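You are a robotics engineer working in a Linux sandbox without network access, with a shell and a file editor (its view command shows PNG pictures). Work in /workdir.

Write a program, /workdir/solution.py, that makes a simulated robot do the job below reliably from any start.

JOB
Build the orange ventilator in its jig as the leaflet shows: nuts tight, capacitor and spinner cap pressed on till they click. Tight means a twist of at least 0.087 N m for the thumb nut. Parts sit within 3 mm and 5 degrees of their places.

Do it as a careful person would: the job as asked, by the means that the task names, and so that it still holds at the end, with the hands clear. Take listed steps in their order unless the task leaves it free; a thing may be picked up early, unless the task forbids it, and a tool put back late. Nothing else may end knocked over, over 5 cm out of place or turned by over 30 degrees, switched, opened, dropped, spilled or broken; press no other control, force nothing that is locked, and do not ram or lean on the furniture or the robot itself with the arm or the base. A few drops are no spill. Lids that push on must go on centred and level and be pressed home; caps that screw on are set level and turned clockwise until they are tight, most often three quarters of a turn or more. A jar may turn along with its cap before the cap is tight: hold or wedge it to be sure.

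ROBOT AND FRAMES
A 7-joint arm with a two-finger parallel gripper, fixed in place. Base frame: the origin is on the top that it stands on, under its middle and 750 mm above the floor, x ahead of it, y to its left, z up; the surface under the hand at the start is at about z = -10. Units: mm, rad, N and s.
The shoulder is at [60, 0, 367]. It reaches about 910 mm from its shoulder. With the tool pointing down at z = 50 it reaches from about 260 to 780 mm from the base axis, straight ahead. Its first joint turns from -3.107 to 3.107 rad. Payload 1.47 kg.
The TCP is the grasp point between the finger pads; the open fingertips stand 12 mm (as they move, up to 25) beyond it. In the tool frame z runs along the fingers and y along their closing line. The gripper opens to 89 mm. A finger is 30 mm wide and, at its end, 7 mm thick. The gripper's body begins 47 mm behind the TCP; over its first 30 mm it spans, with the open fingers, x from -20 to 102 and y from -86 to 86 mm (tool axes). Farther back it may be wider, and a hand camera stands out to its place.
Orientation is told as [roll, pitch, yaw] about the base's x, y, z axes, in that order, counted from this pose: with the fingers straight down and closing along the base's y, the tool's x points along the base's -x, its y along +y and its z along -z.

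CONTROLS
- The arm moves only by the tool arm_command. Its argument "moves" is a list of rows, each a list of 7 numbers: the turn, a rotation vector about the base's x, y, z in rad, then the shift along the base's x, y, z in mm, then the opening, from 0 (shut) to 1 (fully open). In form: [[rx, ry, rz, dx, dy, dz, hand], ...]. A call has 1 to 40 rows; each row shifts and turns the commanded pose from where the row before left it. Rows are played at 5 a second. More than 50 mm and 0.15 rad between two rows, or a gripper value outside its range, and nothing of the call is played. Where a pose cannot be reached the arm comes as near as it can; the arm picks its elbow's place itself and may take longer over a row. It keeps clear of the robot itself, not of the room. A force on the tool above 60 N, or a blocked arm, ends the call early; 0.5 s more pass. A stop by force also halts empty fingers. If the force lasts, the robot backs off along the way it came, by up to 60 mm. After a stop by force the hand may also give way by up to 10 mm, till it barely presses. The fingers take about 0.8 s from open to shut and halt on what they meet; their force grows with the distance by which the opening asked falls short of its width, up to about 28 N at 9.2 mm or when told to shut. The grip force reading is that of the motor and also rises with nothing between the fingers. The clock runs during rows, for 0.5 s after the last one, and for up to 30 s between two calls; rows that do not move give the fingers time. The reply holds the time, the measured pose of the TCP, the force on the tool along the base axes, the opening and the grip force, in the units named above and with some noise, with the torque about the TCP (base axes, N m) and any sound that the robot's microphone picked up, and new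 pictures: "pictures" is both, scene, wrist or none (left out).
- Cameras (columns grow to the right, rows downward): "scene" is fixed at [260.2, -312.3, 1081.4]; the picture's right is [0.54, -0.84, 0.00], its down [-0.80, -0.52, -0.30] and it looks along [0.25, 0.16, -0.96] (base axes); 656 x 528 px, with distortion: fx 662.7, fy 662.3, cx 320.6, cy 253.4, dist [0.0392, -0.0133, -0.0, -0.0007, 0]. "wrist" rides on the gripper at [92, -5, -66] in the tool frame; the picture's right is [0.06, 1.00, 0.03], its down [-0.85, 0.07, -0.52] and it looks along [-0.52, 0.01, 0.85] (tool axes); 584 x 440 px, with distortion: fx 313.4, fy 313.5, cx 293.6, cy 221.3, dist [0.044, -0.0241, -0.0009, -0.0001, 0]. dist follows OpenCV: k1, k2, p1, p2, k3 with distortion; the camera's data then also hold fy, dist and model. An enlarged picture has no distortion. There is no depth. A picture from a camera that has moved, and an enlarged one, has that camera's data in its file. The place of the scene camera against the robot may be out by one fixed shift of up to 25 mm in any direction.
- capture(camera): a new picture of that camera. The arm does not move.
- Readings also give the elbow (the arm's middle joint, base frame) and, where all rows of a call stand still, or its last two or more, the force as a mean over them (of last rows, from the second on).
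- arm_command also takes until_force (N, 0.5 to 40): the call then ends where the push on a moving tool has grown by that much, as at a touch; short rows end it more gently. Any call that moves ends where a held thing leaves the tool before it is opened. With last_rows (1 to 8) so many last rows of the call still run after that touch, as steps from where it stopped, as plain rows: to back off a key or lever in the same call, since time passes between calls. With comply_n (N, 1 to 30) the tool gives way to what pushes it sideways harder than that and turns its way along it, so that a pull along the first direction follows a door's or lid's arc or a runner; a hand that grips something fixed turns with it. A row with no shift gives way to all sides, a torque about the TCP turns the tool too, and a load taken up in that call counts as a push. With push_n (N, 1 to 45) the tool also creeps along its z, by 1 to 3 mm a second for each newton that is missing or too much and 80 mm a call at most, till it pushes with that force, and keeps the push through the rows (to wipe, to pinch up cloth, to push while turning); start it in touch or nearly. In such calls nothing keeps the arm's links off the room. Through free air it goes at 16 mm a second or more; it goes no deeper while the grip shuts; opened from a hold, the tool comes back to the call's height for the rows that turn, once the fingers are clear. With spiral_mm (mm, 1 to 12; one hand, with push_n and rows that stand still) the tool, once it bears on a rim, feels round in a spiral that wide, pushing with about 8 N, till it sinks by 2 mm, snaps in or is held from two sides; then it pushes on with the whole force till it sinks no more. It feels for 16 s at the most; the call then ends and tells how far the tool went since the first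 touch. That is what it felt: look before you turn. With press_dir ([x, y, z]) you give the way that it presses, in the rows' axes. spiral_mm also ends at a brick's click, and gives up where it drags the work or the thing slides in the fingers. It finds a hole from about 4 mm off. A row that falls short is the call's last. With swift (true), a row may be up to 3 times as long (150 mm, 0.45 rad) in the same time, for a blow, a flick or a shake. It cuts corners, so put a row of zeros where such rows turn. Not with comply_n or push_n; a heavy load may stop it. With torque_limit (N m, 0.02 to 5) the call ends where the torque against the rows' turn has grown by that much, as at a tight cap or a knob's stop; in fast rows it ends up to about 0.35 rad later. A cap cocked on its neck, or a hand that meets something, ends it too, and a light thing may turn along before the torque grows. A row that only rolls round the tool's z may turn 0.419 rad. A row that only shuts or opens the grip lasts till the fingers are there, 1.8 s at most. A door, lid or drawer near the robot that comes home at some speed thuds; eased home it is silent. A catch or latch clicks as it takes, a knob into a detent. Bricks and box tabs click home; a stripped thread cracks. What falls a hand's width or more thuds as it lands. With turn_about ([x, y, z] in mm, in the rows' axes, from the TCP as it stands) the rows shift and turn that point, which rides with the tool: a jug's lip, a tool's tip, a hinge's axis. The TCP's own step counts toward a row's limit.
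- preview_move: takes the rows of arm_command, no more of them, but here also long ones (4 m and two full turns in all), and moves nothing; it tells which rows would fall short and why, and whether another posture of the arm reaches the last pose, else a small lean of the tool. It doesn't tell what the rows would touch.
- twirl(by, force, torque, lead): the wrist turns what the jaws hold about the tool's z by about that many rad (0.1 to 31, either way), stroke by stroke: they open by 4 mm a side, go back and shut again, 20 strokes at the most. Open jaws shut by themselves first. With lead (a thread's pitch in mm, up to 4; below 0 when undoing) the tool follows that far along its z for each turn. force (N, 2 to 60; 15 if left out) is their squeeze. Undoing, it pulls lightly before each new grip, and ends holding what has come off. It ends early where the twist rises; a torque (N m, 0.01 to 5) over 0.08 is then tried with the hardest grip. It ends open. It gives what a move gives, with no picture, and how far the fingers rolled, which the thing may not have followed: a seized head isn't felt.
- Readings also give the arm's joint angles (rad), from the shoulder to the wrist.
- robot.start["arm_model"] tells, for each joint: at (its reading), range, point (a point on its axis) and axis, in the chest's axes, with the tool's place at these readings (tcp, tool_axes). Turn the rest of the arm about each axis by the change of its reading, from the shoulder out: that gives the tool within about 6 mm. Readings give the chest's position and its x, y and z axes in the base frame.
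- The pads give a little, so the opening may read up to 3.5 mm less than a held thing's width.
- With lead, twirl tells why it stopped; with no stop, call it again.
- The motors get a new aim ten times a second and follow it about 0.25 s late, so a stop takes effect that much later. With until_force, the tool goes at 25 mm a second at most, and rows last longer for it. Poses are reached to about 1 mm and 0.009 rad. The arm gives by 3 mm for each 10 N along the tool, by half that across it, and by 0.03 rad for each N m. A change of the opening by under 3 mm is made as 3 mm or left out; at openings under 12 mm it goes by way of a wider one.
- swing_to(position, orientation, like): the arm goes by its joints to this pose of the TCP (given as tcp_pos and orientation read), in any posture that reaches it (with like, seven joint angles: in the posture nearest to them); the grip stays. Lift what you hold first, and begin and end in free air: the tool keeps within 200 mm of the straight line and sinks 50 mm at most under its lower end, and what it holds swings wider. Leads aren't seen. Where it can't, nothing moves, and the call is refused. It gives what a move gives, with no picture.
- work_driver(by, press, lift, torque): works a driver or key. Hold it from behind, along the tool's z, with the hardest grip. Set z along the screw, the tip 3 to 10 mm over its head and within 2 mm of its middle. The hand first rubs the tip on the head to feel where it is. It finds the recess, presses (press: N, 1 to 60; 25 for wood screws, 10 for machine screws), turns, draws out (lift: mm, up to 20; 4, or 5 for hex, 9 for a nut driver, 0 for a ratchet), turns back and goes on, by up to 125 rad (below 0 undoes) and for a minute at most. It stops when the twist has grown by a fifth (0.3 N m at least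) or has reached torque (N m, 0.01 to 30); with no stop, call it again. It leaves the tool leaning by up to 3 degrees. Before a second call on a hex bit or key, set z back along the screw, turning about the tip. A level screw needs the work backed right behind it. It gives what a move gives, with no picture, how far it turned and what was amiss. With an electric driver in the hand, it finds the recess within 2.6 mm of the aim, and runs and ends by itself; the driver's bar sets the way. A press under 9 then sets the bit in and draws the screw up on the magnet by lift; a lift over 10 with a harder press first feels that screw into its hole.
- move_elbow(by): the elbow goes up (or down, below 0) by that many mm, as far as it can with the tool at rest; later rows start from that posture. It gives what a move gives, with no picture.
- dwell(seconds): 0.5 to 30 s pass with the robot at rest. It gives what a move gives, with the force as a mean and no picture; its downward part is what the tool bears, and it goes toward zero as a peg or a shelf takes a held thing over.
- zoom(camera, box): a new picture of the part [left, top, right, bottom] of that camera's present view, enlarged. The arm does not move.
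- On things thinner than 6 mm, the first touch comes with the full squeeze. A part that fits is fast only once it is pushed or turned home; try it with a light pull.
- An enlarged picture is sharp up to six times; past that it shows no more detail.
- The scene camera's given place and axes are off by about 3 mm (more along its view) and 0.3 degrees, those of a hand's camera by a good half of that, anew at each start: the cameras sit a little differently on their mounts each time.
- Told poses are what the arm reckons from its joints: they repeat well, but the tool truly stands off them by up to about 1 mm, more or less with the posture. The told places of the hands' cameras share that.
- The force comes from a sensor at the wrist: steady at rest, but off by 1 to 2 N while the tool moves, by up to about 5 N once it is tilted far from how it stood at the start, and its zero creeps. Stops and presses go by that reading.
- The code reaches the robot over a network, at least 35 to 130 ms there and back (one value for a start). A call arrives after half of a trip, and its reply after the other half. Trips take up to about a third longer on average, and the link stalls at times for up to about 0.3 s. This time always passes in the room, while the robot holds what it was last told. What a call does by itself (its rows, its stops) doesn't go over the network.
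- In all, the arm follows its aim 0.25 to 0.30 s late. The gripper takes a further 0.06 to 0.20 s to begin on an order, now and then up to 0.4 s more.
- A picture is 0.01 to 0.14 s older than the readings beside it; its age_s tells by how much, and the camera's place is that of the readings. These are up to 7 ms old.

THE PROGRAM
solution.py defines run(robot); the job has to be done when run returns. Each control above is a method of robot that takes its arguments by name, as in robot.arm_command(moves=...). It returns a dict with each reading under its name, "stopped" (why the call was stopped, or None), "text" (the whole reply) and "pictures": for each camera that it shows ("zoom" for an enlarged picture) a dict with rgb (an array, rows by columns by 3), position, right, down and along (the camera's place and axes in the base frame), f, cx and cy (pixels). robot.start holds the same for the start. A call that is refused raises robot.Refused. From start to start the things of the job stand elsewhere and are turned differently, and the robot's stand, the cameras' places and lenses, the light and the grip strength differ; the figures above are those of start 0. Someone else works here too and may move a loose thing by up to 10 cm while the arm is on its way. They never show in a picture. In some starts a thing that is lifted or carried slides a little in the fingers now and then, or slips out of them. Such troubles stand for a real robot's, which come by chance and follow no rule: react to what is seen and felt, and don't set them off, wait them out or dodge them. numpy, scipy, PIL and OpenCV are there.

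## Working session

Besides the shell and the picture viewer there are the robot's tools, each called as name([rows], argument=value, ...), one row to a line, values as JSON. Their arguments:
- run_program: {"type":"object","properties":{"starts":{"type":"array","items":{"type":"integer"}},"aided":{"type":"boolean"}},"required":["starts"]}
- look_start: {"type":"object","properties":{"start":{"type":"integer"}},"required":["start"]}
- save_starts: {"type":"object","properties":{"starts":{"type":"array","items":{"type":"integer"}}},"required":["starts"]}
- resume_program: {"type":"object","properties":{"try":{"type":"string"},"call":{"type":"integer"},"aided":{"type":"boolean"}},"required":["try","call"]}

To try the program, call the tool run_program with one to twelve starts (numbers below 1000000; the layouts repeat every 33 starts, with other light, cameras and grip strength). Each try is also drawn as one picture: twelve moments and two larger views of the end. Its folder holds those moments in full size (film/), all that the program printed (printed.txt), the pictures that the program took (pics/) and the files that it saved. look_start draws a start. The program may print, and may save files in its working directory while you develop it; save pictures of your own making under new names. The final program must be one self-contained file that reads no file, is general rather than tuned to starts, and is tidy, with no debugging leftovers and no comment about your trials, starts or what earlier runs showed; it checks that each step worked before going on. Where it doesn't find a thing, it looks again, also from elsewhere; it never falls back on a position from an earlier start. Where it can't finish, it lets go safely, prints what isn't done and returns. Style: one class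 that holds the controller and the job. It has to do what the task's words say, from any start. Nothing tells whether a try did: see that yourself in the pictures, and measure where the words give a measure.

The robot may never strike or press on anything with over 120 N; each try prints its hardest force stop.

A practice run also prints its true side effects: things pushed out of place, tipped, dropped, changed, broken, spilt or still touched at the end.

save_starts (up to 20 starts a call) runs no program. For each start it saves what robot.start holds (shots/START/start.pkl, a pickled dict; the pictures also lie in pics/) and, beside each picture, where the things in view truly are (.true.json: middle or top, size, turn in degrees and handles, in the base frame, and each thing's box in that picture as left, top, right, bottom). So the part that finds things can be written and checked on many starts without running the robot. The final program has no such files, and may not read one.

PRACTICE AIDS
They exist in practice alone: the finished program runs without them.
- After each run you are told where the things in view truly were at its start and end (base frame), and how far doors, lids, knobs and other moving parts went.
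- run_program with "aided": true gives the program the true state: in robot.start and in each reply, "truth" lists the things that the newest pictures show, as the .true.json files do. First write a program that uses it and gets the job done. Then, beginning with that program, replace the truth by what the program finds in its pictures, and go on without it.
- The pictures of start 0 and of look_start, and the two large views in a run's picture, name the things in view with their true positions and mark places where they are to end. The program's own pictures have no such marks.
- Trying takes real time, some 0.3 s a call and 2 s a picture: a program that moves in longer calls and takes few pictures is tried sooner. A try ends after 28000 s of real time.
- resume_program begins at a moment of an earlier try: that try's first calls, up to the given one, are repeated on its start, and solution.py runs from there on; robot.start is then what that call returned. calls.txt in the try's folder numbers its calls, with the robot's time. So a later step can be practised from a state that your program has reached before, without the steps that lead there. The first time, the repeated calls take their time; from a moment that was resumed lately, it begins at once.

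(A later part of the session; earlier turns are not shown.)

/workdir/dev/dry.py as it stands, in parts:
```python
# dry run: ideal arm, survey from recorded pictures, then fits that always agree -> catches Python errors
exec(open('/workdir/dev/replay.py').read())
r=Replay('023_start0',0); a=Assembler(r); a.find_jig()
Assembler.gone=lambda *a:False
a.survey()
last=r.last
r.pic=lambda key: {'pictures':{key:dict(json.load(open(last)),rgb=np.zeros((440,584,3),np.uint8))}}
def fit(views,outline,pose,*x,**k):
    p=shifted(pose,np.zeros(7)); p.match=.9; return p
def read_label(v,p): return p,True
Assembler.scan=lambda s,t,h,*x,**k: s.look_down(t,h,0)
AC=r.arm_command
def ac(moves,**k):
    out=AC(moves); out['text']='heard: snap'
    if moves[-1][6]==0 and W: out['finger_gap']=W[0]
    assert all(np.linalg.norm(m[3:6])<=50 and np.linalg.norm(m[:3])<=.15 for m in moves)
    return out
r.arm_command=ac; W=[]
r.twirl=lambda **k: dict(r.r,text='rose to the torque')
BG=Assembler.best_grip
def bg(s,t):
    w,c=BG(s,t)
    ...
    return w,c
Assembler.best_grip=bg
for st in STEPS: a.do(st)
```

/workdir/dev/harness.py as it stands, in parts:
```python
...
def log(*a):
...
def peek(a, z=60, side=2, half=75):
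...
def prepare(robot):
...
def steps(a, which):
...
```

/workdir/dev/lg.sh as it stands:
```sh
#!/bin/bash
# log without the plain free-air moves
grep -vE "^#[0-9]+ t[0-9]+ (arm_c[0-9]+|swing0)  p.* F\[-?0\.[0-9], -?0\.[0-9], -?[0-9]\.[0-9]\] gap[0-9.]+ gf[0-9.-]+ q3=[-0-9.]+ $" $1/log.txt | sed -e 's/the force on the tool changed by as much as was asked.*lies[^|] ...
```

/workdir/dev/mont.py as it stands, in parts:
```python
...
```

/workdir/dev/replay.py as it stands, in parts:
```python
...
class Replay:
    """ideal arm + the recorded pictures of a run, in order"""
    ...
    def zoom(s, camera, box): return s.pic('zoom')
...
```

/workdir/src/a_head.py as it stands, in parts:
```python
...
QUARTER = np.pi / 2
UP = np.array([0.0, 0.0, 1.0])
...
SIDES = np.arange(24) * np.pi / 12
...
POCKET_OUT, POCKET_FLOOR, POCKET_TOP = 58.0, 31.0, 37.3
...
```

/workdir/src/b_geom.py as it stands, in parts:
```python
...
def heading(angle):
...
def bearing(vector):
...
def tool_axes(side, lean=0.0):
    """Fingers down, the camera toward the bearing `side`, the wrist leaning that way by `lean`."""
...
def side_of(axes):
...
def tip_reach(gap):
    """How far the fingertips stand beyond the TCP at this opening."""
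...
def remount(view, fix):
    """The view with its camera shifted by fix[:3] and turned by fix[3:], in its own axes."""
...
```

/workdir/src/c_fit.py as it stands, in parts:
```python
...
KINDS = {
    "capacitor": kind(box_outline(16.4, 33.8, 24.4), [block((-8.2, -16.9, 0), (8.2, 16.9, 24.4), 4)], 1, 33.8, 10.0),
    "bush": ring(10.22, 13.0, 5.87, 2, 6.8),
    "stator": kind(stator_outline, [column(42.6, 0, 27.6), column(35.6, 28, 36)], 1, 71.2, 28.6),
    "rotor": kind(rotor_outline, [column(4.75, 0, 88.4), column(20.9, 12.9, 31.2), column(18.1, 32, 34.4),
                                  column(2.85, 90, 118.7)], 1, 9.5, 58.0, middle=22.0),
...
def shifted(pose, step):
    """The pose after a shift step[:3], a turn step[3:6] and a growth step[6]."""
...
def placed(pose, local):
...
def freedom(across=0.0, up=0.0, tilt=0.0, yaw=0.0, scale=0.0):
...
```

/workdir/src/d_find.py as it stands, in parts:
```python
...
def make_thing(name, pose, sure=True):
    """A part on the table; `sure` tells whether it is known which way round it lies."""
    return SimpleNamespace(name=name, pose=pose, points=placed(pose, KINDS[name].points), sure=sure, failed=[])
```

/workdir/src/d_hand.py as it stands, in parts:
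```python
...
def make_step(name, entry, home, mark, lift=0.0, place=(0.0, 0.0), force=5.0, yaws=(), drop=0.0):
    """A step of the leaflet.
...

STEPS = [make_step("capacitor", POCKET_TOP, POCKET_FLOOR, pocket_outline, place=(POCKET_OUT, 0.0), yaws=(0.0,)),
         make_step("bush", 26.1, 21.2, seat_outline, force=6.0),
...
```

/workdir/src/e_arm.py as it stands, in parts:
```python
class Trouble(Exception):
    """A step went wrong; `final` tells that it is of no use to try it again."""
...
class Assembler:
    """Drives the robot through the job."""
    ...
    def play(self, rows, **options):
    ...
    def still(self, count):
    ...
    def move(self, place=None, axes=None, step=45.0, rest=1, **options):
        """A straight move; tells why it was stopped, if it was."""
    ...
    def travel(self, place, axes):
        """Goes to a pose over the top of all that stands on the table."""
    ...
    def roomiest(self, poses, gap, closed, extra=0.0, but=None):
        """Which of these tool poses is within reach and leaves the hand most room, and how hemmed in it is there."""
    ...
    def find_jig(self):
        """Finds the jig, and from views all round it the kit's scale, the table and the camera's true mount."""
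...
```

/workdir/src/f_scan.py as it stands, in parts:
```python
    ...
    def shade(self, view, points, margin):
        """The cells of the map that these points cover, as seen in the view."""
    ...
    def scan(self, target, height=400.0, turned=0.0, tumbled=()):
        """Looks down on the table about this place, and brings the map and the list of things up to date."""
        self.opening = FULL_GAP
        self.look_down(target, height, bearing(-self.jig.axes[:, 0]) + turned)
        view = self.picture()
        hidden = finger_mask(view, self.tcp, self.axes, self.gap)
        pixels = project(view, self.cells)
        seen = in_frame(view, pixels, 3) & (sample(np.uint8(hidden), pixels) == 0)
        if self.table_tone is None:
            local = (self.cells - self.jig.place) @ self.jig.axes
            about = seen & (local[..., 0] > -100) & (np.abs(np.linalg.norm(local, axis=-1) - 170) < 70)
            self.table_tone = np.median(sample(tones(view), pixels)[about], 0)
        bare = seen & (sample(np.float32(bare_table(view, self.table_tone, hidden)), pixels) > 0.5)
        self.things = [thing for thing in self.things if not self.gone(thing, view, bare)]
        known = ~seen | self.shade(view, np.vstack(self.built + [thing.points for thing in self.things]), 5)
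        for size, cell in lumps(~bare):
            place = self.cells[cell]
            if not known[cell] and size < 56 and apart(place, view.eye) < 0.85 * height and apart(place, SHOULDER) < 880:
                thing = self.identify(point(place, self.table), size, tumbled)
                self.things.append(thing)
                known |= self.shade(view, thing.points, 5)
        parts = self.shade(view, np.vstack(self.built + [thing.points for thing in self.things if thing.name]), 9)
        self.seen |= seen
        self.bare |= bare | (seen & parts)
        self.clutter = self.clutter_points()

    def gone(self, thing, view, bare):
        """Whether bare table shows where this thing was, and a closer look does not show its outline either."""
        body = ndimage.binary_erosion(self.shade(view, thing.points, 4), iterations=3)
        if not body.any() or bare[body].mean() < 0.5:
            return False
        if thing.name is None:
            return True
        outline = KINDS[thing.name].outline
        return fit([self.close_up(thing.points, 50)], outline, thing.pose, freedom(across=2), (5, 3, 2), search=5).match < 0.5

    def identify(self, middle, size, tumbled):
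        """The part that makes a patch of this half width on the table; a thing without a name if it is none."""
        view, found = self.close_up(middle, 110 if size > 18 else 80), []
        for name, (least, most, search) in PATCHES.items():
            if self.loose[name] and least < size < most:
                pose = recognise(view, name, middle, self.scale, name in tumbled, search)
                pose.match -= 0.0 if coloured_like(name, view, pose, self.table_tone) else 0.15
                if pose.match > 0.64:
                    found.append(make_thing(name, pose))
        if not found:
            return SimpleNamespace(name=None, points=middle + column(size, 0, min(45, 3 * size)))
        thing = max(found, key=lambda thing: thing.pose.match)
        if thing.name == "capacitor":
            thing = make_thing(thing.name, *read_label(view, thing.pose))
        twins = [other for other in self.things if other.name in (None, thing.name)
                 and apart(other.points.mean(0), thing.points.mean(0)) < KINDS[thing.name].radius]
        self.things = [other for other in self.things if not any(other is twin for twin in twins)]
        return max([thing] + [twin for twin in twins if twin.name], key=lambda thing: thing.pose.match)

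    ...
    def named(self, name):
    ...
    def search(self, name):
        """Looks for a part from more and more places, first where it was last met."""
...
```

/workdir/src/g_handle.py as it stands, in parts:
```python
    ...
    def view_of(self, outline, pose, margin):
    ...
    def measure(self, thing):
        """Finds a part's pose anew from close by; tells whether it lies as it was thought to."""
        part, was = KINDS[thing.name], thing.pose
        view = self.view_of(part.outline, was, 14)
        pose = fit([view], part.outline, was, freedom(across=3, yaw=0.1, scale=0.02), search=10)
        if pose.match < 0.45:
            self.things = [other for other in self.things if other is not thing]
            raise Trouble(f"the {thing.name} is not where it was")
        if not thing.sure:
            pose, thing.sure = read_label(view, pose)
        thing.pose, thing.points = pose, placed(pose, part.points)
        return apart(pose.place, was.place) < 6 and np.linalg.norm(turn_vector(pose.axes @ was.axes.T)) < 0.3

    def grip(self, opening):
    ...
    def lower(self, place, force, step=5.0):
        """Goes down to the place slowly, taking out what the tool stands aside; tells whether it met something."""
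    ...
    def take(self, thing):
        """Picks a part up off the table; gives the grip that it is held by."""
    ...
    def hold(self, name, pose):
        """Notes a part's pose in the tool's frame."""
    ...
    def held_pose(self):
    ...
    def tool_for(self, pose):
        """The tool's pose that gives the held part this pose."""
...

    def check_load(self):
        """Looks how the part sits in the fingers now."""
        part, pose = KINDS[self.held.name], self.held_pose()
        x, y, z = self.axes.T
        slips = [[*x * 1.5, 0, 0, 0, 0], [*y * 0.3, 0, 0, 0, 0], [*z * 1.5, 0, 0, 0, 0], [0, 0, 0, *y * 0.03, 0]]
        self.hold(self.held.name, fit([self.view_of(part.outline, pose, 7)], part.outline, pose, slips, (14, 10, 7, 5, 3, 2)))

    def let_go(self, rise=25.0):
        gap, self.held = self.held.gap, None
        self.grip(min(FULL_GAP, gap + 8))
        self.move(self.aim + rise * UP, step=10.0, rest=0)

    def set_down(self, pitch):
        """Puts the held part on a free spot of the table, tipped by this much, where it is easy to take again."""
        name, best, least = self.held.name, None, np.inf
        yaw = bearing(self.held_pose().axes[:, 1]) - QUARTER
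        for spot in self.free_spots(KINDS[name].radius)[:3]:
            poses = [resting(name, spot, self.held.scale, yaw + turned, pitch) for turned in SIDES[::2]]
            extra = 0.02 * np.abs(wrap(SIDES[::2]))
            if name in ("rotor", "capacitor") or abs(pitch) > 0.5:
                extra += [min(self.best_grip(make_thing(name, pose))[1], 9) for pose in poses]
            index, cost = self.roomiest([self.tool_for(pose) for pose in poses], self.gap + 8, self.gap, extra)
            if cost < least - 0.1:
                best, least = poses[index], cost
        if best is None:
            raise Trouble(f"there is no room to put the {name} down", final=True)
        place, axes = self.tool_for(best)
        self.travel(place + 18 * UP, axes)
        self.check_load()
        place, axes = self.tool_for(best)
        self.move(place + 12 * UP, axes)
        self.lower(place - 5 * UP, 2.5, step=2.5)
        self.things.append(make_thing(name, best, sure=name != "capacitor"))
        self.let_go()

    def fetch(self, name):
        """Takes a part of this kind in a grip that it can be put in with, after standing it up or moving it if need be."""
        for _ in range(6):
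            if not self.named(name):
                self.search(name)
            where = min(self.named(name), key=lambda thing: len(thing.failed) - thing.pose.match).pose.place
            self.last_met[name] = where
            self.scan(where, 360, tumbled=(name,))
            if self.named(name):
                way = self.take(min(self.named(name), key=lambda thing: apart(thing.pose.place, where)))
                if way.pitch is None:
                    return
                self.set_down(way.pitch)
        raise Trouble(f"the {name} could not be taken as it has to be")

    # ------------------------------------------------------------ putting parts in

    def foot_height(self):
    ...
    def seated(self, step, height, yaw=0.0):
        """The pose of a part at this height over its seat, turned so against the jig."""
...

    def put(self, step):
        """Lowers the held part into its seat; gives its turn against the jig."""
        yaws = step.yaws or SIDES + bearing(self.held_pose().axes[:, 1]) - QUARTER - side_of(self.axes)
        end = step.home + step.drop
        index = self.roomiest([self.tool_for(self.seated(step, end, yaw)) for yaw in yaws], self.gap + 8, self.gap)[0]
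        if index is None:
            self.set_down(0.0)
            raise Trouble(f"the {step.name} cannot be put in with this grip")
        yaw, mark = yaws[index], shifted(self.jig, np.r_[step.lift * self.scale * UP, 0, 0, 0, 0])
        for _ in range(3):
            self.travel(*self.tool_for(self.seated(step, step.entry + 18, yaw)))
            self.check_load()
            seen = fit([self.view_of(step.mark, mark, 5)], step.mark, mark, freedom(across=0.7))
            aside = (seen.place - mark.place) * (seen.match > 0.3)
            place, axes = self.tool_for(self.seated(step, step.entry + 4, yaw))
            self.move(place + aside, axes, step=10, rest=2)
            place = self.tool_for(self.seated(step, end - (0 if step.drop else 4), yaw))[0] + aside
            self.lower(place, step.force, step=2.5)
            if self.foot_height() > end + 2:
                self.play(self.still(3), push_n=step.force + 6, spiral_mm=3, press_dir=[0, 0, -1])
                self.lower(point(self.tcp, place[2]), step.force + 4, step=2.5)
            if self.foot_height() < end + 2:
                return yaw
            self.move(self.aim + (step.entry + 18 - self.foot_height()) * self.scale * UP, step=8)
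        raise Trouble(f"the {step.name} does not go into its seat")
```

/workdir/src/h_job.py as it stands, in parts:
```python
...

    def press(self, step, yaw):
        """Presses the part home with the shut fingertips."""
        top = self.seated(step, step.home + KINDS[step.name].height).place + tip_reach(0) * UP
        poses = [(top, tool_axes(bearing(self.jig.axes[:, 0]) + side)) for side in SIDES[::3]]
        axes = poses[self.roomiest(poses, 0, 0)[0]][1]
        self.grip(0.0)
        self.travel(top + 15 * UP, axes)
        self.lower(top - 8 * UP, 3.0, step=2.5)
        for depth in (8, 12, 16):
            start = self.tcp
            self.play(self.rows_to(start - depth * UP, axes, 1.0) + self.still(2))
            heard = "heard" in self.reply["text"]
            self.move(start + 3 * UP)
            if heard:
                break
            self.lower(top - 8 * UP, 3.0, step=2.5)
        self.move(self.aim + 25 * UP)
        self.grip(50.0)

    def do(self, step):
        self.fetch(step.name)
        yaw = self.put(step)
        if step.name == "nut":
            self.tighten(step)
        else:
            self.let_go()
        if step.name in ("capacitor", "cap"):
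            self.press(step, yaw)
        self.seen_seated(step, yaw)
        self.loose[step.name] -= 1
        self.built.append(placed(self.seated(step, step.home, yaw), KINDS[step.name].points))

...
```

```bash
cd /workdir; dev/lg.sh runs/025_start0 215 | sed -n '/things/,$p' | cut -c1-215 | tail -n +2
```

```text
#61 t76 arm_c15 {'until_force': 2.5} p[365.3, -291.1, 15.0] e[0.2,0.1,5.8] r[-1,5,-2] F[-0.2, 0.2, 0.1] gap19.5 gf0.1 q3=-0.1 stopped in row 13: F
  table -10.47 scale 1.008 fix [ 0.93  0.18 -0.78 -0.   -0.   -0.  ]
== state 0 at call 61
== STEP 0 capacitor
  f5 measure capacitor m0.76 at [406.01 -15.99  -2.21] moved [0.89 0.61 0.  ] turn [ 0.   0.  -0.3] s1.015 true-est [ 1.5 -0.5  1.2] tilt 90 foot -10.0
#71 t92 arm_c6 {'until_force': 4.0} p[394.6, -20.5, 15.7] e[0.1,0.0,-0.6] r[-4,-1,3] F[0.1, 0.4, 0.0] gap46.1 gf0.0 q3=-0.0 
  f6 take capacitor m0.73 at [405.89 -16.15  -2.21] moved [-0.12 -0.16  0.  ] turn [ 0.   0.  -0.1] s1.012 true-est [ 0.6 -0.4  1.2] tilt 90 foot -10.0
  took capacitor off -90 lean 0.00 tips 2.0 pitch -1.5707963267948963 gap 34.6 held [12.1   0.01 18.11]
  f7 check_load capacitor m0.72 at [ 376.06 -286.6    15.03] moved [-0.66  0.13 -0.09] turn [ 0.5 -1.4  0. ] s1.012 true-est [ 1.4 -0.9  1.3] tilt 90 foot 7.0
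#81 t108 arm_c8 {'until_force': 2.5} p[366.4, -291.1, 16.1] e[0.0,-0.1,4.8] r[2,1,0] F[-0.4, 0.5, 1.4] gap34.6 gf27.9 q3=-0.0 stopped in row 8: F
  f8 gone capacitor m1.00 at [ 377.76 -286.29   -2.17] moved [1.18 0.42 0.  ] turn [0. 0. 0.] s1.012 true-est [-0.3 -1.2  1.2] tilt 90 foot -10.0
  f9 measure capacitor m0.82 at [ 378.92 -286.94   -2.17] moved [ 2.34 -0.23  0.  ] turn [ 0.   0.  -0.1] s1.021 true-est [-1.3 -0.6  1.2] tilt 90 foot -10.0
  f10 measure capacitor m0.82 at [ 378.79 -286.96   -2.17] moved [-0.13 -0.02  0.  ] turn [0. 0. 0.] s1.020 true-est [-1.2 -0.5  1.2] tilt 90 foot -10.0
#95 t121 arm_c6 {'until_force': 4.0} p[349.9, -297.9, 17.8] e[-0.2,0.2,0.3] r[0,1,1] F[-0.1, -0.5, 0.0] gap45.4 gf0.1 q3=0.1 
  f11 take capacitor m0.77 at [ 379.37 -287.43   -2.17] moved [ 0.58 -0.47  0.  ] turn [0.  0.  0.1] s1.019 true-est [-1.8 -0.1  1.2] tilt 90 foot -10.0
  took capacitor off 90 lean -0.96 tips 1.5 pitch 0.0 gap 34.6 held [ 1.41  0.63 37.19]
  f12 check_load capacitor m0.86 at [ 360.01 -311.89    7.36] moved [-1.61 -1.1   0.07] turn [-1.2  0.9  0. ] s1.019 true-est [1.8 1.7 1.2] tilt 0 foot 8.0
#104 t137 arm_c8 {'until_force': 2.5} p[374.6, -294.5, 21.4] e[-0.2,0.4,5.1] r[0,1,0] F[-0.8, 0.8, 1.1] gap34.6 gf28.3 q3=-0.1 stopped in row 8: F
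  f13 gone capacitor m0.67 at [ 363.45 -307.87  -10.47] moved [1.89 3.61 0.  ] turn [0. 0. 0.] s1.019 true-est [ 0.5 -1.1  0. ] tilt 0 foot -10.0
  f14 measure capacitor m0.82 at [ 363.23 -308.36  -10.47] moved [1.67 3.12 0.  ] turn [ 0.   0.  -0.1] s1.012 true-est [ 0.8 -0.6  0.1] tilt 0 foot -10.0
#117 t159 arm_c6 {'until_force': 4.0} p[359.7, -312.4, 24.7] e[-0.4,-0.1,0.3] r[-2,1,3] F[-0.2, 0.0, 0.1] gap46.1 gf0.0 q3=-0.1 
  f15 take capacitor m0.51 at [ 363.51 -308.62  -10.47] moved [ 0.28 -0.26  0.  ] turn [ 0.   0.  -0.2] s1.003 true-est [ 0.5 -0.4  0.2] tilt 0 foot -10.0
  took capacitor off -90 lean 0.00 tips 10.0 pitch None gap 34.6 held [-4.74 -0.12 34.96]
  f16 check_load capacitor m0.75 at [ 479.   -137.41   44.49] moved [ 0.16 -0.25 -0.27] turn [-0.9  0.7 -0. ] s1.003 true-est [0.9 0.3 1.3] tilt 0 foot 45.0
  f17 put  m0.45 at [515.52 -91.52 -10.47] moved [-0.22  0.01  0.  ] turn [0. 0. 0.] s1.008 
#127 t170 arm_c7 {'until_force': 5.0} p[476.1, -141.2, 58.2] e[0.8,-0.3,6.3] r[-4,-3,4] F[0.2, 0.0, 0.8] gap34.6 gf27.1 q3=-0.0 stopped in row 6: F
#128 t187 arm_c3 {'push_n': 11.0, 'spiral_mm': 3} p[474.4, -149.0, 53.0] e[-1.7,-7.8,-5.2] r[16,-21,37] F[1.0, 0.7, 6.9] gap34.6 gf27.3 q3=0.0 the tool went since the first touch: [-1.9, -6.4, -4.7]
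#129 t188 arm_c2 {'until_force': 9.0} p[474.3, -149.2, 52.9] e[-0.1,-0.2,1.0] r[2,-2,2] F[0.2, 0.8, 9.2] gap34.6 gf27.9 q3=0.0 
  put capacitor foot 28.2 (home 31.0) aside [-0.56 -7.52]
#136 t199 arm_c10 {'until_force': 3.0} p[479.4, -137.3, 72.5] e[0.3,-0.3,10.2] r[5,3,1] F[0.2, -0.5, 0.7] gap0.0 gf22.0 q3=0.1 stopped in row 8: F
#137 t202 arm_c10  p[479.3, -138.4, 71.7] e[-0.1,-1.1,7.2] r[6,4,5] F[-8.5, -0.3, 19.6] gap0.0 gf21.8 q3=0.1 
#138 t203 arm_c2  p[479.2, -138.2, 71.8] e[-0.2,-0.9,-3.7] r[4,2,2] F[-3.4, -2.0, 9.8] gap0.0 gf22.4 q3=0.1 
#139 t204 arm_c5 {'until_force': 3.0} p[479.3, -137.4, 72.2] e[0.2,-0.4,9.9] r[5,3,2] F[-0.1, 0.1, 1.2] gap0.0 gf22.1 q3=0.1 stopped in row 2: F
#140 t207 arm_c14  p[479.4, -141.1, 70.1] e[0.1,-3.7,9.9] r[6,4,1] F[-10.1, -2.3, 24.5] gap0.0 gf22.1 q3=0.1 
#141 t208 arm_c2  p[479.0, -140.4, 70.7] e[-0.3,-3.0,-4.5] r[-2,0,-7] F[-4.0, -7.1, 11.8] gap0.0 gf22.6 q3=0.1 
#142 t209 arm_c4 {'until_force': 3.0} p[478.7, -140.2, 70.8] e[-0.4,-3.2,8.5] r[-4,2,-7] F[-0.3, 0.1, 1.4] gap0.0 gf21.9 q3=0.1 stopped in row 2: F
#143 t213 arm_c18  p[478.8, -142.4, 69.4] e[0.1,-2.2,14.6] r[2,5,-6] F[-16.2, 2.3, 37.2] gap0.0 gf22.1 q3=0.1 
#144 t214 arm_c2  p[478.7, -142.3, 69.4] e[0.0,-2.1,-4.4] r[0,5,-7] F[-11.4, -2.0, 26.9] gap0.0 gf21.9 q3=0.1 
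#145 t215 arm_c4 {'until_force': 3.0} p[478.7, -142.5, 69.8] e[-0.4,-5.5,7.5] r[-1,6,-9] F[0.2, 0.2, 0.5] gap0.0 gf22.3 q3=0.1 stopped in row 2: F
  f18 seen_seated capacitor m0.31 at [ 478.8  -137.08   22.04] moved [-0.26 -0.04  1.27] turn [0. 0. 0.] s1.008 true-est [3.2 0.1 1.7] tilt 57 foot 22.0
== state 1 at call 148
  peek f19
== STEP 1 bush
  f20 measure bush m0.83 at [680.22 -25.89 -10.47] moved [1.79 0.05 0.  ] turn [ 0.  0. -0.] s1.009 true-est [ 0.8 -0.1  0.9] tilt 0 foot -10.0
#162 t240 arm_c5 {'until_force': 4.0} p[680.1, -25.9, 21.6] e[-0.1,-0.0,-0.2] r[3,1,1] F[0.2, 0.2, 0.3] gap32.6 gf0.0 q3=-0.0 
  f21 take bush m0.72 at [680.29 -25.73 -10.47] moved [0.07 0.15 0.  ] turn [ 0.  0. -0.] s1.008 true-est [ 0.7 -0.3  0.9] tilt 0 foot -10.0
  took bush off -105 lean 0.00 tips 6.8 pitch None gap 20.8 held [ 0.21 -0.12 32.17]
  f22 check_load bush m0.72 at [515.4  -92.36  33.6 ] moved [-0.02 -0.15 -0.32] turn [0.9 1.1 0. ] s1.008 true-est [ 0.5 -0.5  0.8] tilt 0 foot 34.0
  f23 put  m0.36 at [516.01 -91.48 -10.47] moved [0.27 0.05 0.  ] turn [0. 0. 0.] s1.008 
#172 t250 arm_c6 {'until_force': 6.0} p[516.3, -91.0, 42.8] e[1.1,-0.1,3.5] r[3,0,2] F[0.2, 0.1, 0.7] gap20.8 gf28.0 q3=-0.1 stopped in row 6: F
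  put bush foot 20.6 (home 21.2) aside [1.41 0.03]
  f24 seen_seated bush m0.35 at [515.56 -91.58  10.51] moved [-0.18 -0.05 -0.38] turn [0. 0. 0.] s1.008 true-est [ 2.4 -0.4  0.9] tilt 0 foot 11.0
== state 2 at call 175
== STEP 2 stator
  f25 measure stator m0.68 at [475.01 120.25 -10.47] moved [2.27 0.99 0.  ] turn [0. 0. 0.] s1.000 true-est [-0.  -0.3  0.5] tilt 0 foot -10.0
#184 t268 arm_c5 {'until_force': 4.0} p[475.9, 119.7, 36.1] e[0.9,-0.6,-0.5] r[0,-2,5] F[0.1, 0.5, 0.4] gap83.5 gf0.1 q3=0.1 
  f26 take stator m0.51 at [474.71 120.4  -10.47] moved [-0.3   0.15  0.  ] turn [ 0.  0. -0.] s1.012 true-est [ 0.3 -0.4  0.3] tilt 0 foot -10.0
  took stator off -90 lean 0.00 tips 28.6 pitch None gap 72.3 held [-1.27 -0.41 47.57]
  f27 check_load stator m0.52 at [514.63 -92.97  60.7 ] moved [-0.49 -2.23  0.18] turn [-2.   1.6  0. ] s1.012 true-est [0.9 0.3 0.1] tilt 0 foot 61.0
  f28 put  m0.54 at [517.07 -91.54 -10.47] moved [ 1.32 -0.01  0.  ] turn [0. 0. 0.] s1.008 
#194 t281 arm_c14 {'until_force': 10.0} p[518.0, -90.6, 65.7] e[0.7,-0.2,4.2] r[1,2,4] F[0.9, 0.3, -2.6] gap72.3 gf27.8 q3=0.2 stopped in row 14: F
  put stator foot 28.5 (home 28.3) aside [ 1.9  -0.17]
  f29 seen_seated stator m0.40 at [517.06 -91.33  17.37] moved [ 1.32  0.21 -0.68] turn [0. 0. 0.] s1.008 true-est [ 0.9 -0.7  1.5] tilt 0 foot 19.0
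== state 3 at call 197
== STEP 3 rotor
  f30 gone rotor m0.39 at [ 258.51 -199.35  -10.47] moved [-0.32  2.44  0.  ] turn [0. 0. 0.] s1.006 true-est [ 2.5 -2.7  0.8] tilt 0 foot -10.0
  id size 7 at [ 246.73 -195.8 ] -> None 0.00
  id size 5 at [110.95  -4.13] -> None 0.00
  id size 3 at [106.44 -41.6 ] -> None 0.00
  id size 8 at [ 247.04 -198.61] -> None 0.00
  id size 20 at [ 258.59 -200.21] -> None 0.00
  id size 3 at [108.39 -20.06] -> None 0.00
  id size 17 at [ 255.77 -200.51] -> rotor 0.79
  id size 5 at [110.65  -1.32] -> None 0.00
  f31 measure rotor m0.88 at [ 260.14 -200.96  -10.47] moved [ 1.13 -0.11  0.  ] turn [ 0.  0. -0.] s1.007 true-est [ 0.9 -1.   0.7] tilt 0 foot -10.0
#230 t334 arm_c15 {'until_force': 4.0} p[261.4, -201.4, 72.8] e[1.3,-0.4,-0.6] r[0,-3,-1] F[-0.1, 0.5, 0.4] gap22.1 gf0.0 q3=-0.0 
  f32 take rotor m0.62 at [ 260.63 -200.41  -10.47] moved [0.49 0.55 0.  ] turn [0. 0. 0.] s1.008 true-est [ 0.4 -0.6  0.6] tilt 0 foot -10.0
  took rotor off -135 lean 0.00 tips 58.0 pitch None gap 9.6 held [-1.49 -0.06 83.37]
  f33 check_load rotor m0.75 at [515.19 -92.92  70.67] moved [-0.13  0.38 -0.16] turn [-0. -0.  0.] s1.008 true-est [ 0.7 -0.2  1.5] tilt 0 foot 71.0
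  f34 put  m0.67 at [516.94 -91.12 -10.47] moved [1.2  0.41 0.  ] turn [0. 0. 0.] s1.008 
#240 t348 arm_c20 {'until_force': 6.0} p[518.8, -92.4, 95.6] e[0.4,-0.5,3.5] r[-3,2,-1] F[-0.5, 0.3, 0.6] gap9.6 gf28.1 q3=0.2 stopped in row 20: F
  put rotor foot 22.4 (home 22.9) aside [ 1.45 -0.29]
  f35 seen_seated rotor m0.85 at [517.15 -91.99  12.19] moved [ 1.4  -0.46 -0.41] turn [0. 0. 0.] s1.008 true-est [ 0.9 -0.   1. ] tilt 0 foot 13.0
== state 4 at call 243
  peek f36
```

```bash
cd /workdir && python3 dev/mont.py 4 330 runs/025_start0/f0{12,16,17,18,19,23,27,30}.jpg
```

```text
(no output)
```

View /workdir/tmp/m1.png

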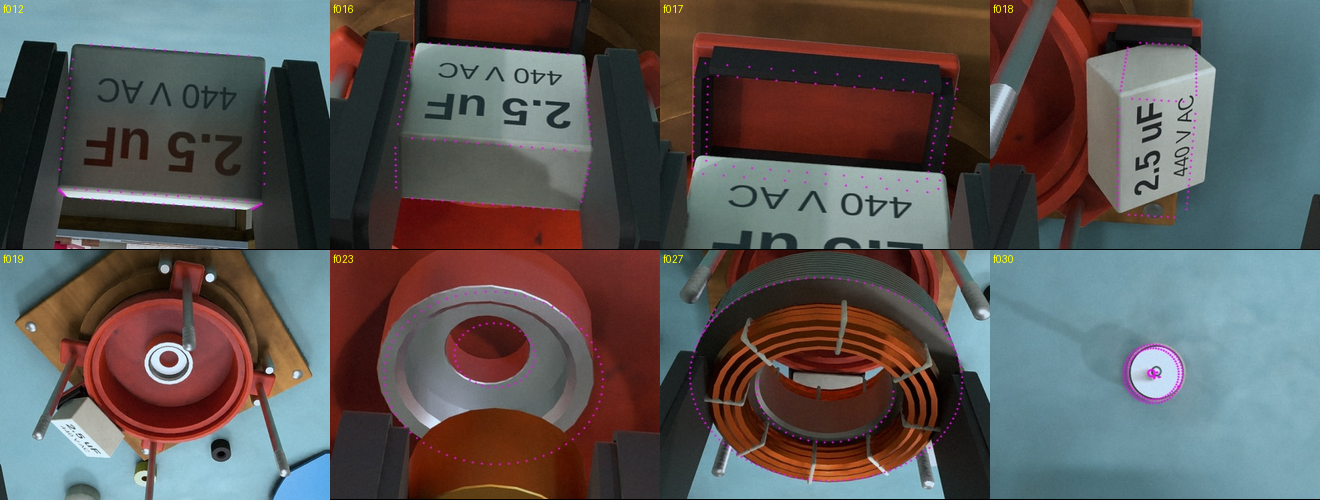

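```bash
cd /workdir && python3 - <<'EOF'
exec(open('/workdir/dev/replay.py').read())
r=Replay('025_start0',0); a=Assembler(r)
F=fit; V=[]
def fit(views,*x,**k):
    if len(views)>1: V[:]=views
    return F(views,*x,**k)
a.find_jig(); print(a.jig.place,a.jig.scale,a.jig.fix[:3],a.jig.fix[3:]*1e3,a.jig.match)
M=np.array([2, 2, 2, 0.003, 0.003, 0.003])
p=shifted(a.jig,np.r_[0,0,-10.47-a.jig.place[2],0,0,0,0])
q=F(V,jig_outline,p,freedom(across=3,yaw=.03,scale=.03),(10,9,7,5,4,3,2,2),search=12,mount=M); print(q.place,q.scale,q.fix[:3],q.fix[3:]*1e3,q.match)
for v in V:
    s=F([remount(v,q.fix)],jig_outline,q,freedom(across=3),search=5); print(s.place-q.place, s.match)
# all collected starts: truth of table unknown, just compare spread
for n in (135,141,171,193,239):
    pass
import glob
print(sorted(os.path.basename(f) for f in glob.glob('/workdir/runs/025_start0/pics/*zoom.json'))[-22:])
EOF
```

```text
[515.74 -91.53  -8.24] 1.0078225653707071 [ 0.86  1.35 -2.68] [-2.44 -0.56 -4.35] 0.899928520371694
[515.75 -91.49 -10.47] 1.007903413457358 [ 1.14  0.41 -0.9 ] [-1.75 -1.3  -4.41] 0.7680744452397996
[0.34 1.06 0.  ] 0.9401408450704225
[-0.07  0.05  0.  ] 0.8546099290780141
[-0.04 -0.07  0.  ] 0.950354609929078
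[-0.   -0.01  0.  ] 0.9010989010989011
[ 0.05 -0.    0.  ] 0.8736462093862816
['199_zoom.json', '205_zoom.json', '213_zoom.json', '217_zoom.json', '222_zoom.json', '223_zoom.json', '229_zoom.json', '234_zoom.json', '235_zoom.json', '236_zoom.json', '237_zoom.json', '241_zoom.json', '246_zoom.json', '247_zoom.json', '254_zoom.json', '258_zoom.json', '262_zoom.json', '267_zoom.json', '272_zoom.json', '273_zoom.json', '278_zoom.json', '284_zoom.json']
```

```bash
cd /workdir && python3 - <<'EOF'
p='src/f_scan.py'; s=open(p).read()
a=s.index("    def gone(self"); b=s.index("    def identify(self")
s=s[:a]+'''    def doubt(self, view, bare):
        """Where bare table shows in place of a thing, forgets it, or ranks it last if it is a part."""
        for thing in self.things:
            body = ndimage.binary_erosion(self.shade(view, thing.points, 4), iterations=3)
            thing.missed = body.any() and bare[body].mean() > 0.5
        self.things = [thing for thing in self.things if thing.name or not thing.missed]

'''+s[b:]
s=s.replace("        self.things = [thing for thing in self.things if not self.gone(thing, view, bare)]\n","        self.doubt(view, bare)\n")
open(p,'w').write(s)
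p='src/d_find.py'; s=open(p).read()
s=s.replace("sure=sure, failed=[])","sure=sure, missed=False, failed=[])")
open(p,'w').write(s)

p='src/g_handle.py'; s=open(p).read()
a=s.index("    def fetch(self"); b=s.index("    # ------------------------------------------------------------ putting parts in")
s=s[:a]+'''    def likeliest(self, name):
        """The part of this kind to go for: one that was just handled, else the most clearly seen."""
        if not self.named(name):
            self.search(name)
        return max(self.named(name), key=lambda thing: thing.pose.match - 0.3 * thing.missed - 0.2 * len(thing.failed))

    def fetch(self, name):
        """Takes a part of this kind in a grip that it can be put in with, after standing it up or moving it if need be."""
        self.last_met[name] = self.likeliest(name).pose.place
        self.scan(self.last_met[name], 360, tumbled=(name,))
        for _ in range(6):
            way = self.take(self.likeliest(name))
            if way.pitch is None:
                return
            self.set_down(way.pitch)
        raise Trouble(f"the {name} could not be taken as it has to be")

'''+s[b:]
s=s.replace('''        self.things.append(make_thing(name, best, sure=name != "capacitor"))
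''','''        best.match, self.last_met[name] = 1.5, best.place
        self.things.append(make_thing(name, best, sure=name != "capacitor"))
''')
s=s.replace('''        thing.pose, thing.points = pose, placed(pose, part.points)
''','''        pose.match = max(pose.match, was.match)
        thing.pose, thing.points, thing.missed = pose, placed(pose, part.points), False
''')
a=s.index("    def check_load(self"); b=s.index("    def let_go(self")
s=s[:a]+'''    def check_load(self):
        """Looks whether the part has slid in the fingers, and notes how it sits then."""
        part, pose = KINDS[self.held.name], self.held_pose()
        view, (x, y, z) = self.view_of(part.outline, pose, 10), self.axes.T
        steady = fit([view], part.outline, pose, freedom(across=0.05), (3, 2))
        slips = [[*x * 1.5, 0, 0, 0, 0], [*y * 0.2, 0, 0, 0, 0], [*UP * 4, 0, 0, 0, 0], [0, 0, 0, *y * 0.03, 0]]
        slid = fit([view], part.outline, pose, slips, (14, 10, 7, 5, 3, 2), search=8)
        if slid.match > steady.match + 0.15:
            self.hold(self.held.name, slid)

'''+s[b:]
a=s.index("    def put(self")
s=s[:a]+'''    def sight_seat(self, step):
        """Puts the jig's place right by what shows of the seat from here; the shell has some play in the jig."""
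        mark = shifted(self.jig, np.r_[step.lift * self.scale * UP, 0, 0, 0, 0])
        seen = fit([self.view_of(step.mark, mark, 6)], step.mark, mark, freedom(across=1.5), (7, 5, 3, 2), search=3)
        if seen.match > 0.33:
            self.jig.place += seen.place - mark.place

    def put(self, step):
        """Lowers the held part into its seat, trying round about where it lands on a rim; gives its turn against the jig."""
        yaws = step.yaws or SIDES + bearing(self.held_pose().axes[:, 1]) - QUARTER - side_of(self.axes)
        end = step.home + step.drop
        index = self.roomiest([self.tool_for(self.seated(step, end, yaw)) for yaw in yaws], self.gap + 8, self.gap)[0]
        if index is None:
            raise Trouble(f"the {step.name} cannot be put in with this grip")
        yaw = yaws[index]
        self.travel(*self.tool_for(self.seated(step, step.entry + 18, yaw)))
        self.check_load()
        self.sight_seat(step)
        self.move(*self.tool_for(self.seated(step, step.entry + 4, yaw)), step=10, rest=2)
        for k, (radius, angle) in enumerate(PROBES):
            turned = yaw + (0.025 * (0, 1, -1)[k % 3] if step.yaws else 0)
            place, axes = self.tool_for(self.seated(step, end - (0 if step.drop else 4), turned))
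            if k:
                self.move(self.aim + 4 * UP, axes, rest=0)
            self.lower(place + radius * heading(angle), step.force, step=2.5)
            if self.foot_height() < end + 2:
                return yaw
        self.move(self.aim + (step.entry + 18 - self.foot_height()) * self.scale * UP, step=8)
        raise Trouble(f"the {step.name} does not go into its seat")
'''
open(p,'w').write(s)

p='src/d_hand.py'; s=open(p).read()
s=s.replace('''make_step("capacitor", POCKET_TOP, POCKET_FLOOR,''','''make_step("capacitor", POCKET_TOP, 33.4,''')
s=s.replace('''STEPS = [''','''PROBES = [(0.0, 0.0)] + [(radius, k * 2 * np.pi * 0.382) for k, radius in enumerate(np.linspace(1.0, 2.6, 12))]
STEPS = [''')
open(p,'w').write(s)

p='src/h_job.py'; s=open(p).read()
a=s.index("    def press(self"); b=s.index("    def do(self")
s=s[:a]+'''    def press(self, step, yaw):
        """Presses the part straight down with the shut fingertips, harder and harder, till it clicks."""
        top = self.seated(step, step.home + KINDS[step.name].height).place + tip_reach(0) * UP
        poses = [(top, tool_axes(bearing(self.jig.axes[:, 0]) + side)) for side in SIDES[::6]]
        axes = poses[self.roomiest(poses, 0, 0)[0]][1]
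        self.move(self.aim + max(top[2] + 10 - self.tcp[2], 0) * UP, rest=0)
        self.grip(0.0)
        self.travel(top + 10 * UP, axes)
        self.lower(top - 6 * UP, 2.0, step=2.5)
        rest, depth, clicked = self.force, 0.0, False
        while not clicked and depth < 24 and self.force[2] - rest[2] < 50:
            self.play([[0, 0, 0, *(0.25 * (self.force - rest)[:2]), -2.0, 0]] + self.still(2))
            depth, clicked = depth + 2.0, "heard" in self.reply["text"]
        self.move(self.aim + (depth + 25) * UP, step=10)
        self.grip(50.0)
        if not clicked:
            raise Trouble(f"the {step.name} does not click")

'''+s[b:]
open(p,'w').write(s)
EOF
sed -i 's/^Assembler.gone=.*//' dev/dry.py
cat > dev/t1.py <<'EOF'
@guarded
def run(robot):
    a = prepare(robot)
    steps(a, [0]); peek(a, 40, 2.0, 70)
    steps(a, range(1, 11)); peek(a)
    steps(a, [15]); peek(a, 110)
    steps(a, [16]); peek(a, 110)
EOF
python3 dev/dry.py | tail -2 && dev/build.sh dev/harness.py dev/t1.py
```

```text
  grip impeller -157 -0.65 None 0.0
  grip cap -165 0.0 None 0.01
```

run_program(starts=[0,8], aided=true)

```text
start 0: the program ran to its end; ended at 647 s after 448 calls; force stops 0; side effects: none; picture: runs/026_start0/film.png
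truly, at the start (base frame, mm): bronze bush middle [294.0, 6.0, -3.0], turned 50.0 degrees; bronze bush middle [681.0, -26.0, -3.0], turned 5.0 degrees; wound stator middle [475.0, 120.0, 8.0], turned 86.0 degrees; motor rotor middle [261.0, -202.0, 50.0], turned -95.0 degrees; nylon spacer middle [652.0, -394.0, -4.0], turned 11.0 degrees; front shell middle [354.0, 224.0, 13.0], turned -21.0 degrees; black grommet middle [579.0, -163.0, -5.0], turned -67.0 degrees; black grommet middle [545.0, -299.0, -5.0], turned -1.0 degrees; black grommet middle [354.0, 6.0, -5.0], turned 175.0 degrees; black grommet middle [722.0, -329.0, -5.0], turned -127.0 degrees; fan impeller middle [719.0, -179.0, 1.0], turned 163.0 degrees; thumb nut middle [532.0, -201.0, -4.0], turned 122.0 degrees; thumb nut middle [426.0, 39.0, -4.0], turned 177.0 degrees; thumb nut middle [644.0, -461.0, -4.0], turned -41.0 degrees; thumb nut middle [388.0, -72.0, -4.0], turned 114.0 degrees; run capacitor middle [396.0, -21.0, -1.0], turned -69.0 degrees
truly, at the end (base frame, mm): bronze bush middle [294.0, 6.0, -3.0], turned 50.0 degrees; bronze bush middle [681.0, -26.0, -3.0], turned 5.0 degrees; wound stator middle [475.0, 120.0, 8.0], turned 86.0 degrees; motor rotor middle [261.0, -202.0, 50.0], turned -95.0 degrees; nylon spacer middle [652.0, -394.0, -4.0], turned 11.0 degrees; front shell middle [354.0, 224.0, 13.0], turned -21.0 degrees; black grommet middle [579.0, -163.0, -5.0], turned -67.0 degrees; black grommet middle [545.0, -299.0, -5.0], turned -1.0 degrees; black grommet middle [354.0, 6.0, -5.0], turned 175.0 degrees; black grommet middle [722.0, -329.0, -5.0], turned -127.0 degrees; fan impeller middle [719.0, -179.0, 1.0], turned 163.0 degrees; thumb nut middle [532.0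, -201.0, -4.0], turned 122.0 degrees; thumb nut middle [426.0, 39.0, -4.0], turned 177.0 degrees; thumb nut middle [644.0, -461.0, -4.0], turned -41.0 degrees; thumb nut middle [388.0, -72.0, -4.0], turned 114.0 degrees; run capacitor middle [475.0, -135.0, 35.0], turned -43.0 degrees
the capacitor does not click
the arm did not get where it was sent
the arm did not get where it was sent
the arm did not get where it was sent
the arm did not get where it was sent
(target, height, bearing(-self.jig.axes[:, 0]) + turned)
    ~~~~~~~~~~~~~~^^^^^^^^^^^^^^^^^^^^^^^^^^^^^^^^^^^^^^^^^^^^^^^^^^^^^^^^
  File "solution.py", line 963, in look_down
    return self.travel(place, axes)
           ~~~~~~~~~~~^^^^^^^^^^^^^
  File "solution.py", line 917, in travel
    self.follow(way[1:])
    ~~~~~~~~~~~^^^^^^^^^
  File "solution.py", line 895, in follow
    raise Trouble("the arm did not get where it was sent")
<run_path>.Trouble: the arm did not get where it was sent

start 8: the program ran to its end; ended at 671 s after 457 calls; force stops 1, the hardest at 60 N; side effects: none; picture: runs/026_start8/film.png
truly, at the start (base frame, mm): bronze bush middle [389.0, 134.0, 0.0], turned -103.0 degrees; bronze bush middle [648.0, 105.0, 0.0], turned -39.0 degrees; wound stator middle [358.0, 209.0, 11.0], turned -16.0 degrees; motor rotor middle [272.0, 409.0, 8.0], turned -8.0 degrees; nylon spacer middle [220.0, 180.0, -1.0], turned 128.0 degrees; front shell middle [389.0, 330.0, 17.0], turned -5.0 degrees; black grommet middle [811.0, 37.0, -2.0], turned 148.0 degrees; black grommet middle [516.0, 65.0, -2.0], turned 165.0 degrees; black grommet middle [599.0, 211.0, -2.0], turned -156.0 degrees; black grommet middle [623.0, -28.0, -2.0], turned -173.0 degrees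; fan impeller middle [752.0, 269.0, 3.0], turned -14.0 degrees; thumb nut middle [717.0, -1.0, -1.0], turned -20.0 degrees; thumb nut middle [681.0, 93.0, -1.0], turned 163.0 degrees; thumb nut middle [649.0, 142.0, -1.0], turned 1.0 degrees; thumb nut middle [279.0, 56.0, -1.0], turned 28.0 degrees; run capacitor middle [457.0, 81.0, 2.0], turned -1.0 degrees
truly, at the end (base frame, mm): wound stator middle [517.0, 208.0, 41.0], turned -51.0 degrees; front shell middle [516.0, 208.0, 69.0], turned -97.0 degrees; black grommet middle [599.0, 211.0, -2.0], turned -156.0 degrees; black grommet middle [559.0, 242.0, 84.0], turned -129.0 degrees; fan impeller middle [752.0, 269.0, 3.0], turned -14.0 degrees; thumb nut middle [717.0, -1.0, -1.0], turned -20.0 degrees; thumb nut middle [681.0, 93.0, -1.0], turned 163.0 degrees; thumb nut middle [649.0, 142.0, -1.0], turned 1.0 degrees; thumb nut middle [279.0, 56.0, -1.0], turned 28.0 degrees; run capacitor middle [510.0, 148.0, 39.0], turned 174.0 degrees; spinner cap middle [533.0, 320.0, 4.0], turned 146.0 degrees; rear shell middle [515.0, 198.0, 53.0], turned -6.0 degrees; ring choke middle [874.0, 95.0, 0.0], turned 24.0 degrees; leaflet middle [546.0, 500.0, 134.0], turned -6.0 degrees; cooling fan middle [940.0, 290.0, 6.0], turned -2.0 degrees; fuse carrier middle [972.0, 187.0, 1.0], turned -14.0 degrees
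the fingers met something over the grommet
the fingers met something over the grommet
the fingers met something over the grommet
the fingers met something over the grommet
the fingers met something over the grommet
eturn action(*arguments)
  File "solution.py", line 1462, in g
    r = f(self, *a, **k)
  File "solution.py", line 1372, in do
    self.fetch(step.name)
    ~~~~~~~~~~^^^^^^^^^^^
  File "solution.py", line 1290, in fetch
    way = self.take(self.likeliest(name))
  File "solution.py", line 1462, in g
    r = f(self, *a, **k)
  File "solution.py", line 1214, in take
    raise Trouble(f"the fingers met something over the {thing.name}")
<run_path>.Trouble: the fingers met something over the grommet
```

```bash
cd /workdir; cat > dev/lg.sh <<'EOF'
#!/bin/bash
# log without the plain free-air moves: lg.sh RUN WIDTH FROM TO
grep -vE "^#[0-9]+ t[0-9]+ (arm_c[0-9]+|swing0)  p.* F\[-?0\.[0-9], -?0\.[0-9], -?[0-9]\.[0-9]\] gap[0-9.]+ gf[0-9.-]+ q3=[-0-9.]+ $" runs/$1/log.txt | sed -n "/${3:-.}/,/${4:-NEVER}/p" | sed -e 's/the force on the tool changed by as much as was asked.*lies[^|]*/F/' -e "s/{'until_force': /{uf/" -e 's/  */ /g' -e 's/ turn \[ *-\?0\. -\?0\. -\?0\. *\]//' -e 's/ at \[[^]]*\]//' -e 's/, /,/g' | cut -c1-${2:-200}
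EOF
dev/lg.sh 026_start0 190 "STEP 0" | sed -n '/took capacitor.*None/,$p' | head -48 | cut -c1-170
```

```text
 took capacitor off -90 lean 0.00 tips 10.0 pitch None gap 34.6 held [-4.49 -0.84 35.98]
 f15 check_load capacitor m0.23 moved [-0. 0.01 0. ] s0.993 true-est [0.6 0.7 1.2] tilt 0 foot 45.0
 f16 check_load capacitor m0.78 moved [-0.36 -0.23 0.57] turn [-0.7 0.6 -0. ] s0.993 true-est [0.8 0.8 0.6] tilt 0 foot 45.0
 f17 sight_seat m0.66 moved [-1.79 -2.84 0. ] s1.005 
#120 t166 arm_c6 {uf5.0} p[474.5,-142.5,58.7] e[0.8,0.5,4.3] r[1,2,2] F[0.8,0.8,1.5] gap34.6 gf28.1 q3=0.1 stopped in row 6: F
 put capacitor foot 33.7 (home 33.4) aside [0.74 0.51]
#129 t178 arm_c7 {uf2.0} p[477.6,-139.4,71.7] e[0.4,0.4,5.1] r[2,2,1] F[-0.3,0.0,1.3] gap0.0 gf23.2 q3=-0.0 stopped in row 7: F
#130 t180 arm_c3 p[477.6,-139.7,71.5] e[0.0,-0.3,-0.2] r[2,2,0] F[-1.2,0.2,4.7] gap0.0 gf22.6 q3=-0.0 
#131 t181 arm_c3 p[477.5,-140.5,71.1] e[-0.1,-0.8,-0.4] r[3,4,0] F[-3.5,0.0,9.4] gap0.0 gf22.8 q3=-0.0 
#132 t182 arm_c3 p[476.6,-141.4,70.1] e[-0.9,-0.9,-1.0] r[1,1,-2] F[-2.9,-1.6,10.5] gap0.0 gf23.0 q3=-0.0 
#133 t183 arm_c3 p[475.4,-143.2,69.0] e[-1.2,-1.8,-1.1] r[0,4,-2] F[-4.7,-2.7,12.3] gap0.0 gf22.2 q3=-0.0 
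#134 t184 arm_c3 p[473.9,-145.0,67.0] e[-1.5,-1.8,-2.0] r[-1,3,-4] F[-5.0,-4.1,12.1] gap0.0 gf22.3 q3=-0.0 
#135 t185 arm_c3 p[473.7,-144.8,64.7] e[-0.2,0.2,-2.3] r[0,0,-2] F[-3.6,-2.4,11.0] gap0.0 gf23.4 q3=-0.0 
#136 t187 arm_c3 p[473.9,-145.1,64.6] e[0.2,-0.3,-0.1] r[-1,-2,-2] F[-4.8,-2.3,15.3] gap0.0 gf22.6 q3=-0.0 
#137 t188 arm_c3 p[471.9,-148.3,63.0] e[-2.0,-3.2,-1.6] r[-3,0,-4] F[-5.8,-4.1,16.6] gap0.0 gf22.3 q3=-0.0 
#138 t189 arm_c3 p[469.8,-150.3,61.3] e[-2.1,-2.0,-1.7] r[-5,0,-7] F[-6.4,-6.5,16.2] gap0.0 gf22.9 q3=-0.0 
#139 t190 arm_c3 p[467.9,-152.6,58.9] e[-1.9,-2.3,-2.4] r[-6,1,-7] F[-7.2,-7.7,15.5] gap0.0 gf22.2 q3=-0.0 
#140 t191 arm_c3 p[467.9,-153.2,58.6] e[0.0,-0.6,-0.3] r[-3,0,-7] F[-5.9,-5.2,19.2] gap0.0 gf23.6 q3=-0.0 
#141 t192 arm_c3 p[468.1,-153.8,58.1] e[0.2,-0.6,-0.5] r[-1,-2,-4] F[-5.8,-4.4,22.9] gap0.0 gf22.0 q3=-0.0 
 !! TROUBLE the capacitor does not click
== STEP 0 capacitor
 id size 37 -> None 0.00
 id size 12 -> None 0.00
 id size 28 -> None 0.00
 id size 12 -> None 0.00
 id size 8 -> None 0.00
 id size 27 -> None 0.00
 id size 36 -> None 0.00
 id size 13 -> None 0.00
 id size 8 -> None 0.00
 id size 27 -> None 0.00
 id size 25 -> None 0.00
 id size 36 -> None 0.00
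 id size 12 -> None 0.00
 id size 9 -> None 0.00
 id size 27 -> None 0.00
 id size 12 -> None 0.00
 id size 8 -> None 0.00
#219 t314 arm_c12 p[156.5,-132.2,285.2] e[19.9,-14.8,0.5] r[-3,-3,-23] F[0.0,0.2,0.1] gap89.0 gf0.0 q3=-2.9 out of reach,approached as far as the arm can: row 12 (row 12:
 !! TROUBLE the arm did not get where it was sent
#220 t314 arm_c4 p[156.6,-131.5,286.4] e[0.1,0.7,-28.8] r[2,2,1] F[0.2,0.1,0.4] gap89.0 gf0.1 q3=-2.9 out of reach,approached as far as the arm can: row 1 (row 1: the arm
== STEP 0 capacitor
 id size 37 -> None 0.00
 id size 12 -> None 0.00
 id size 28 -> None 0.00
 id size 12 -> None 0.00
 id size 8 -> None 0.00
 id size 27 -> None 0.00
```

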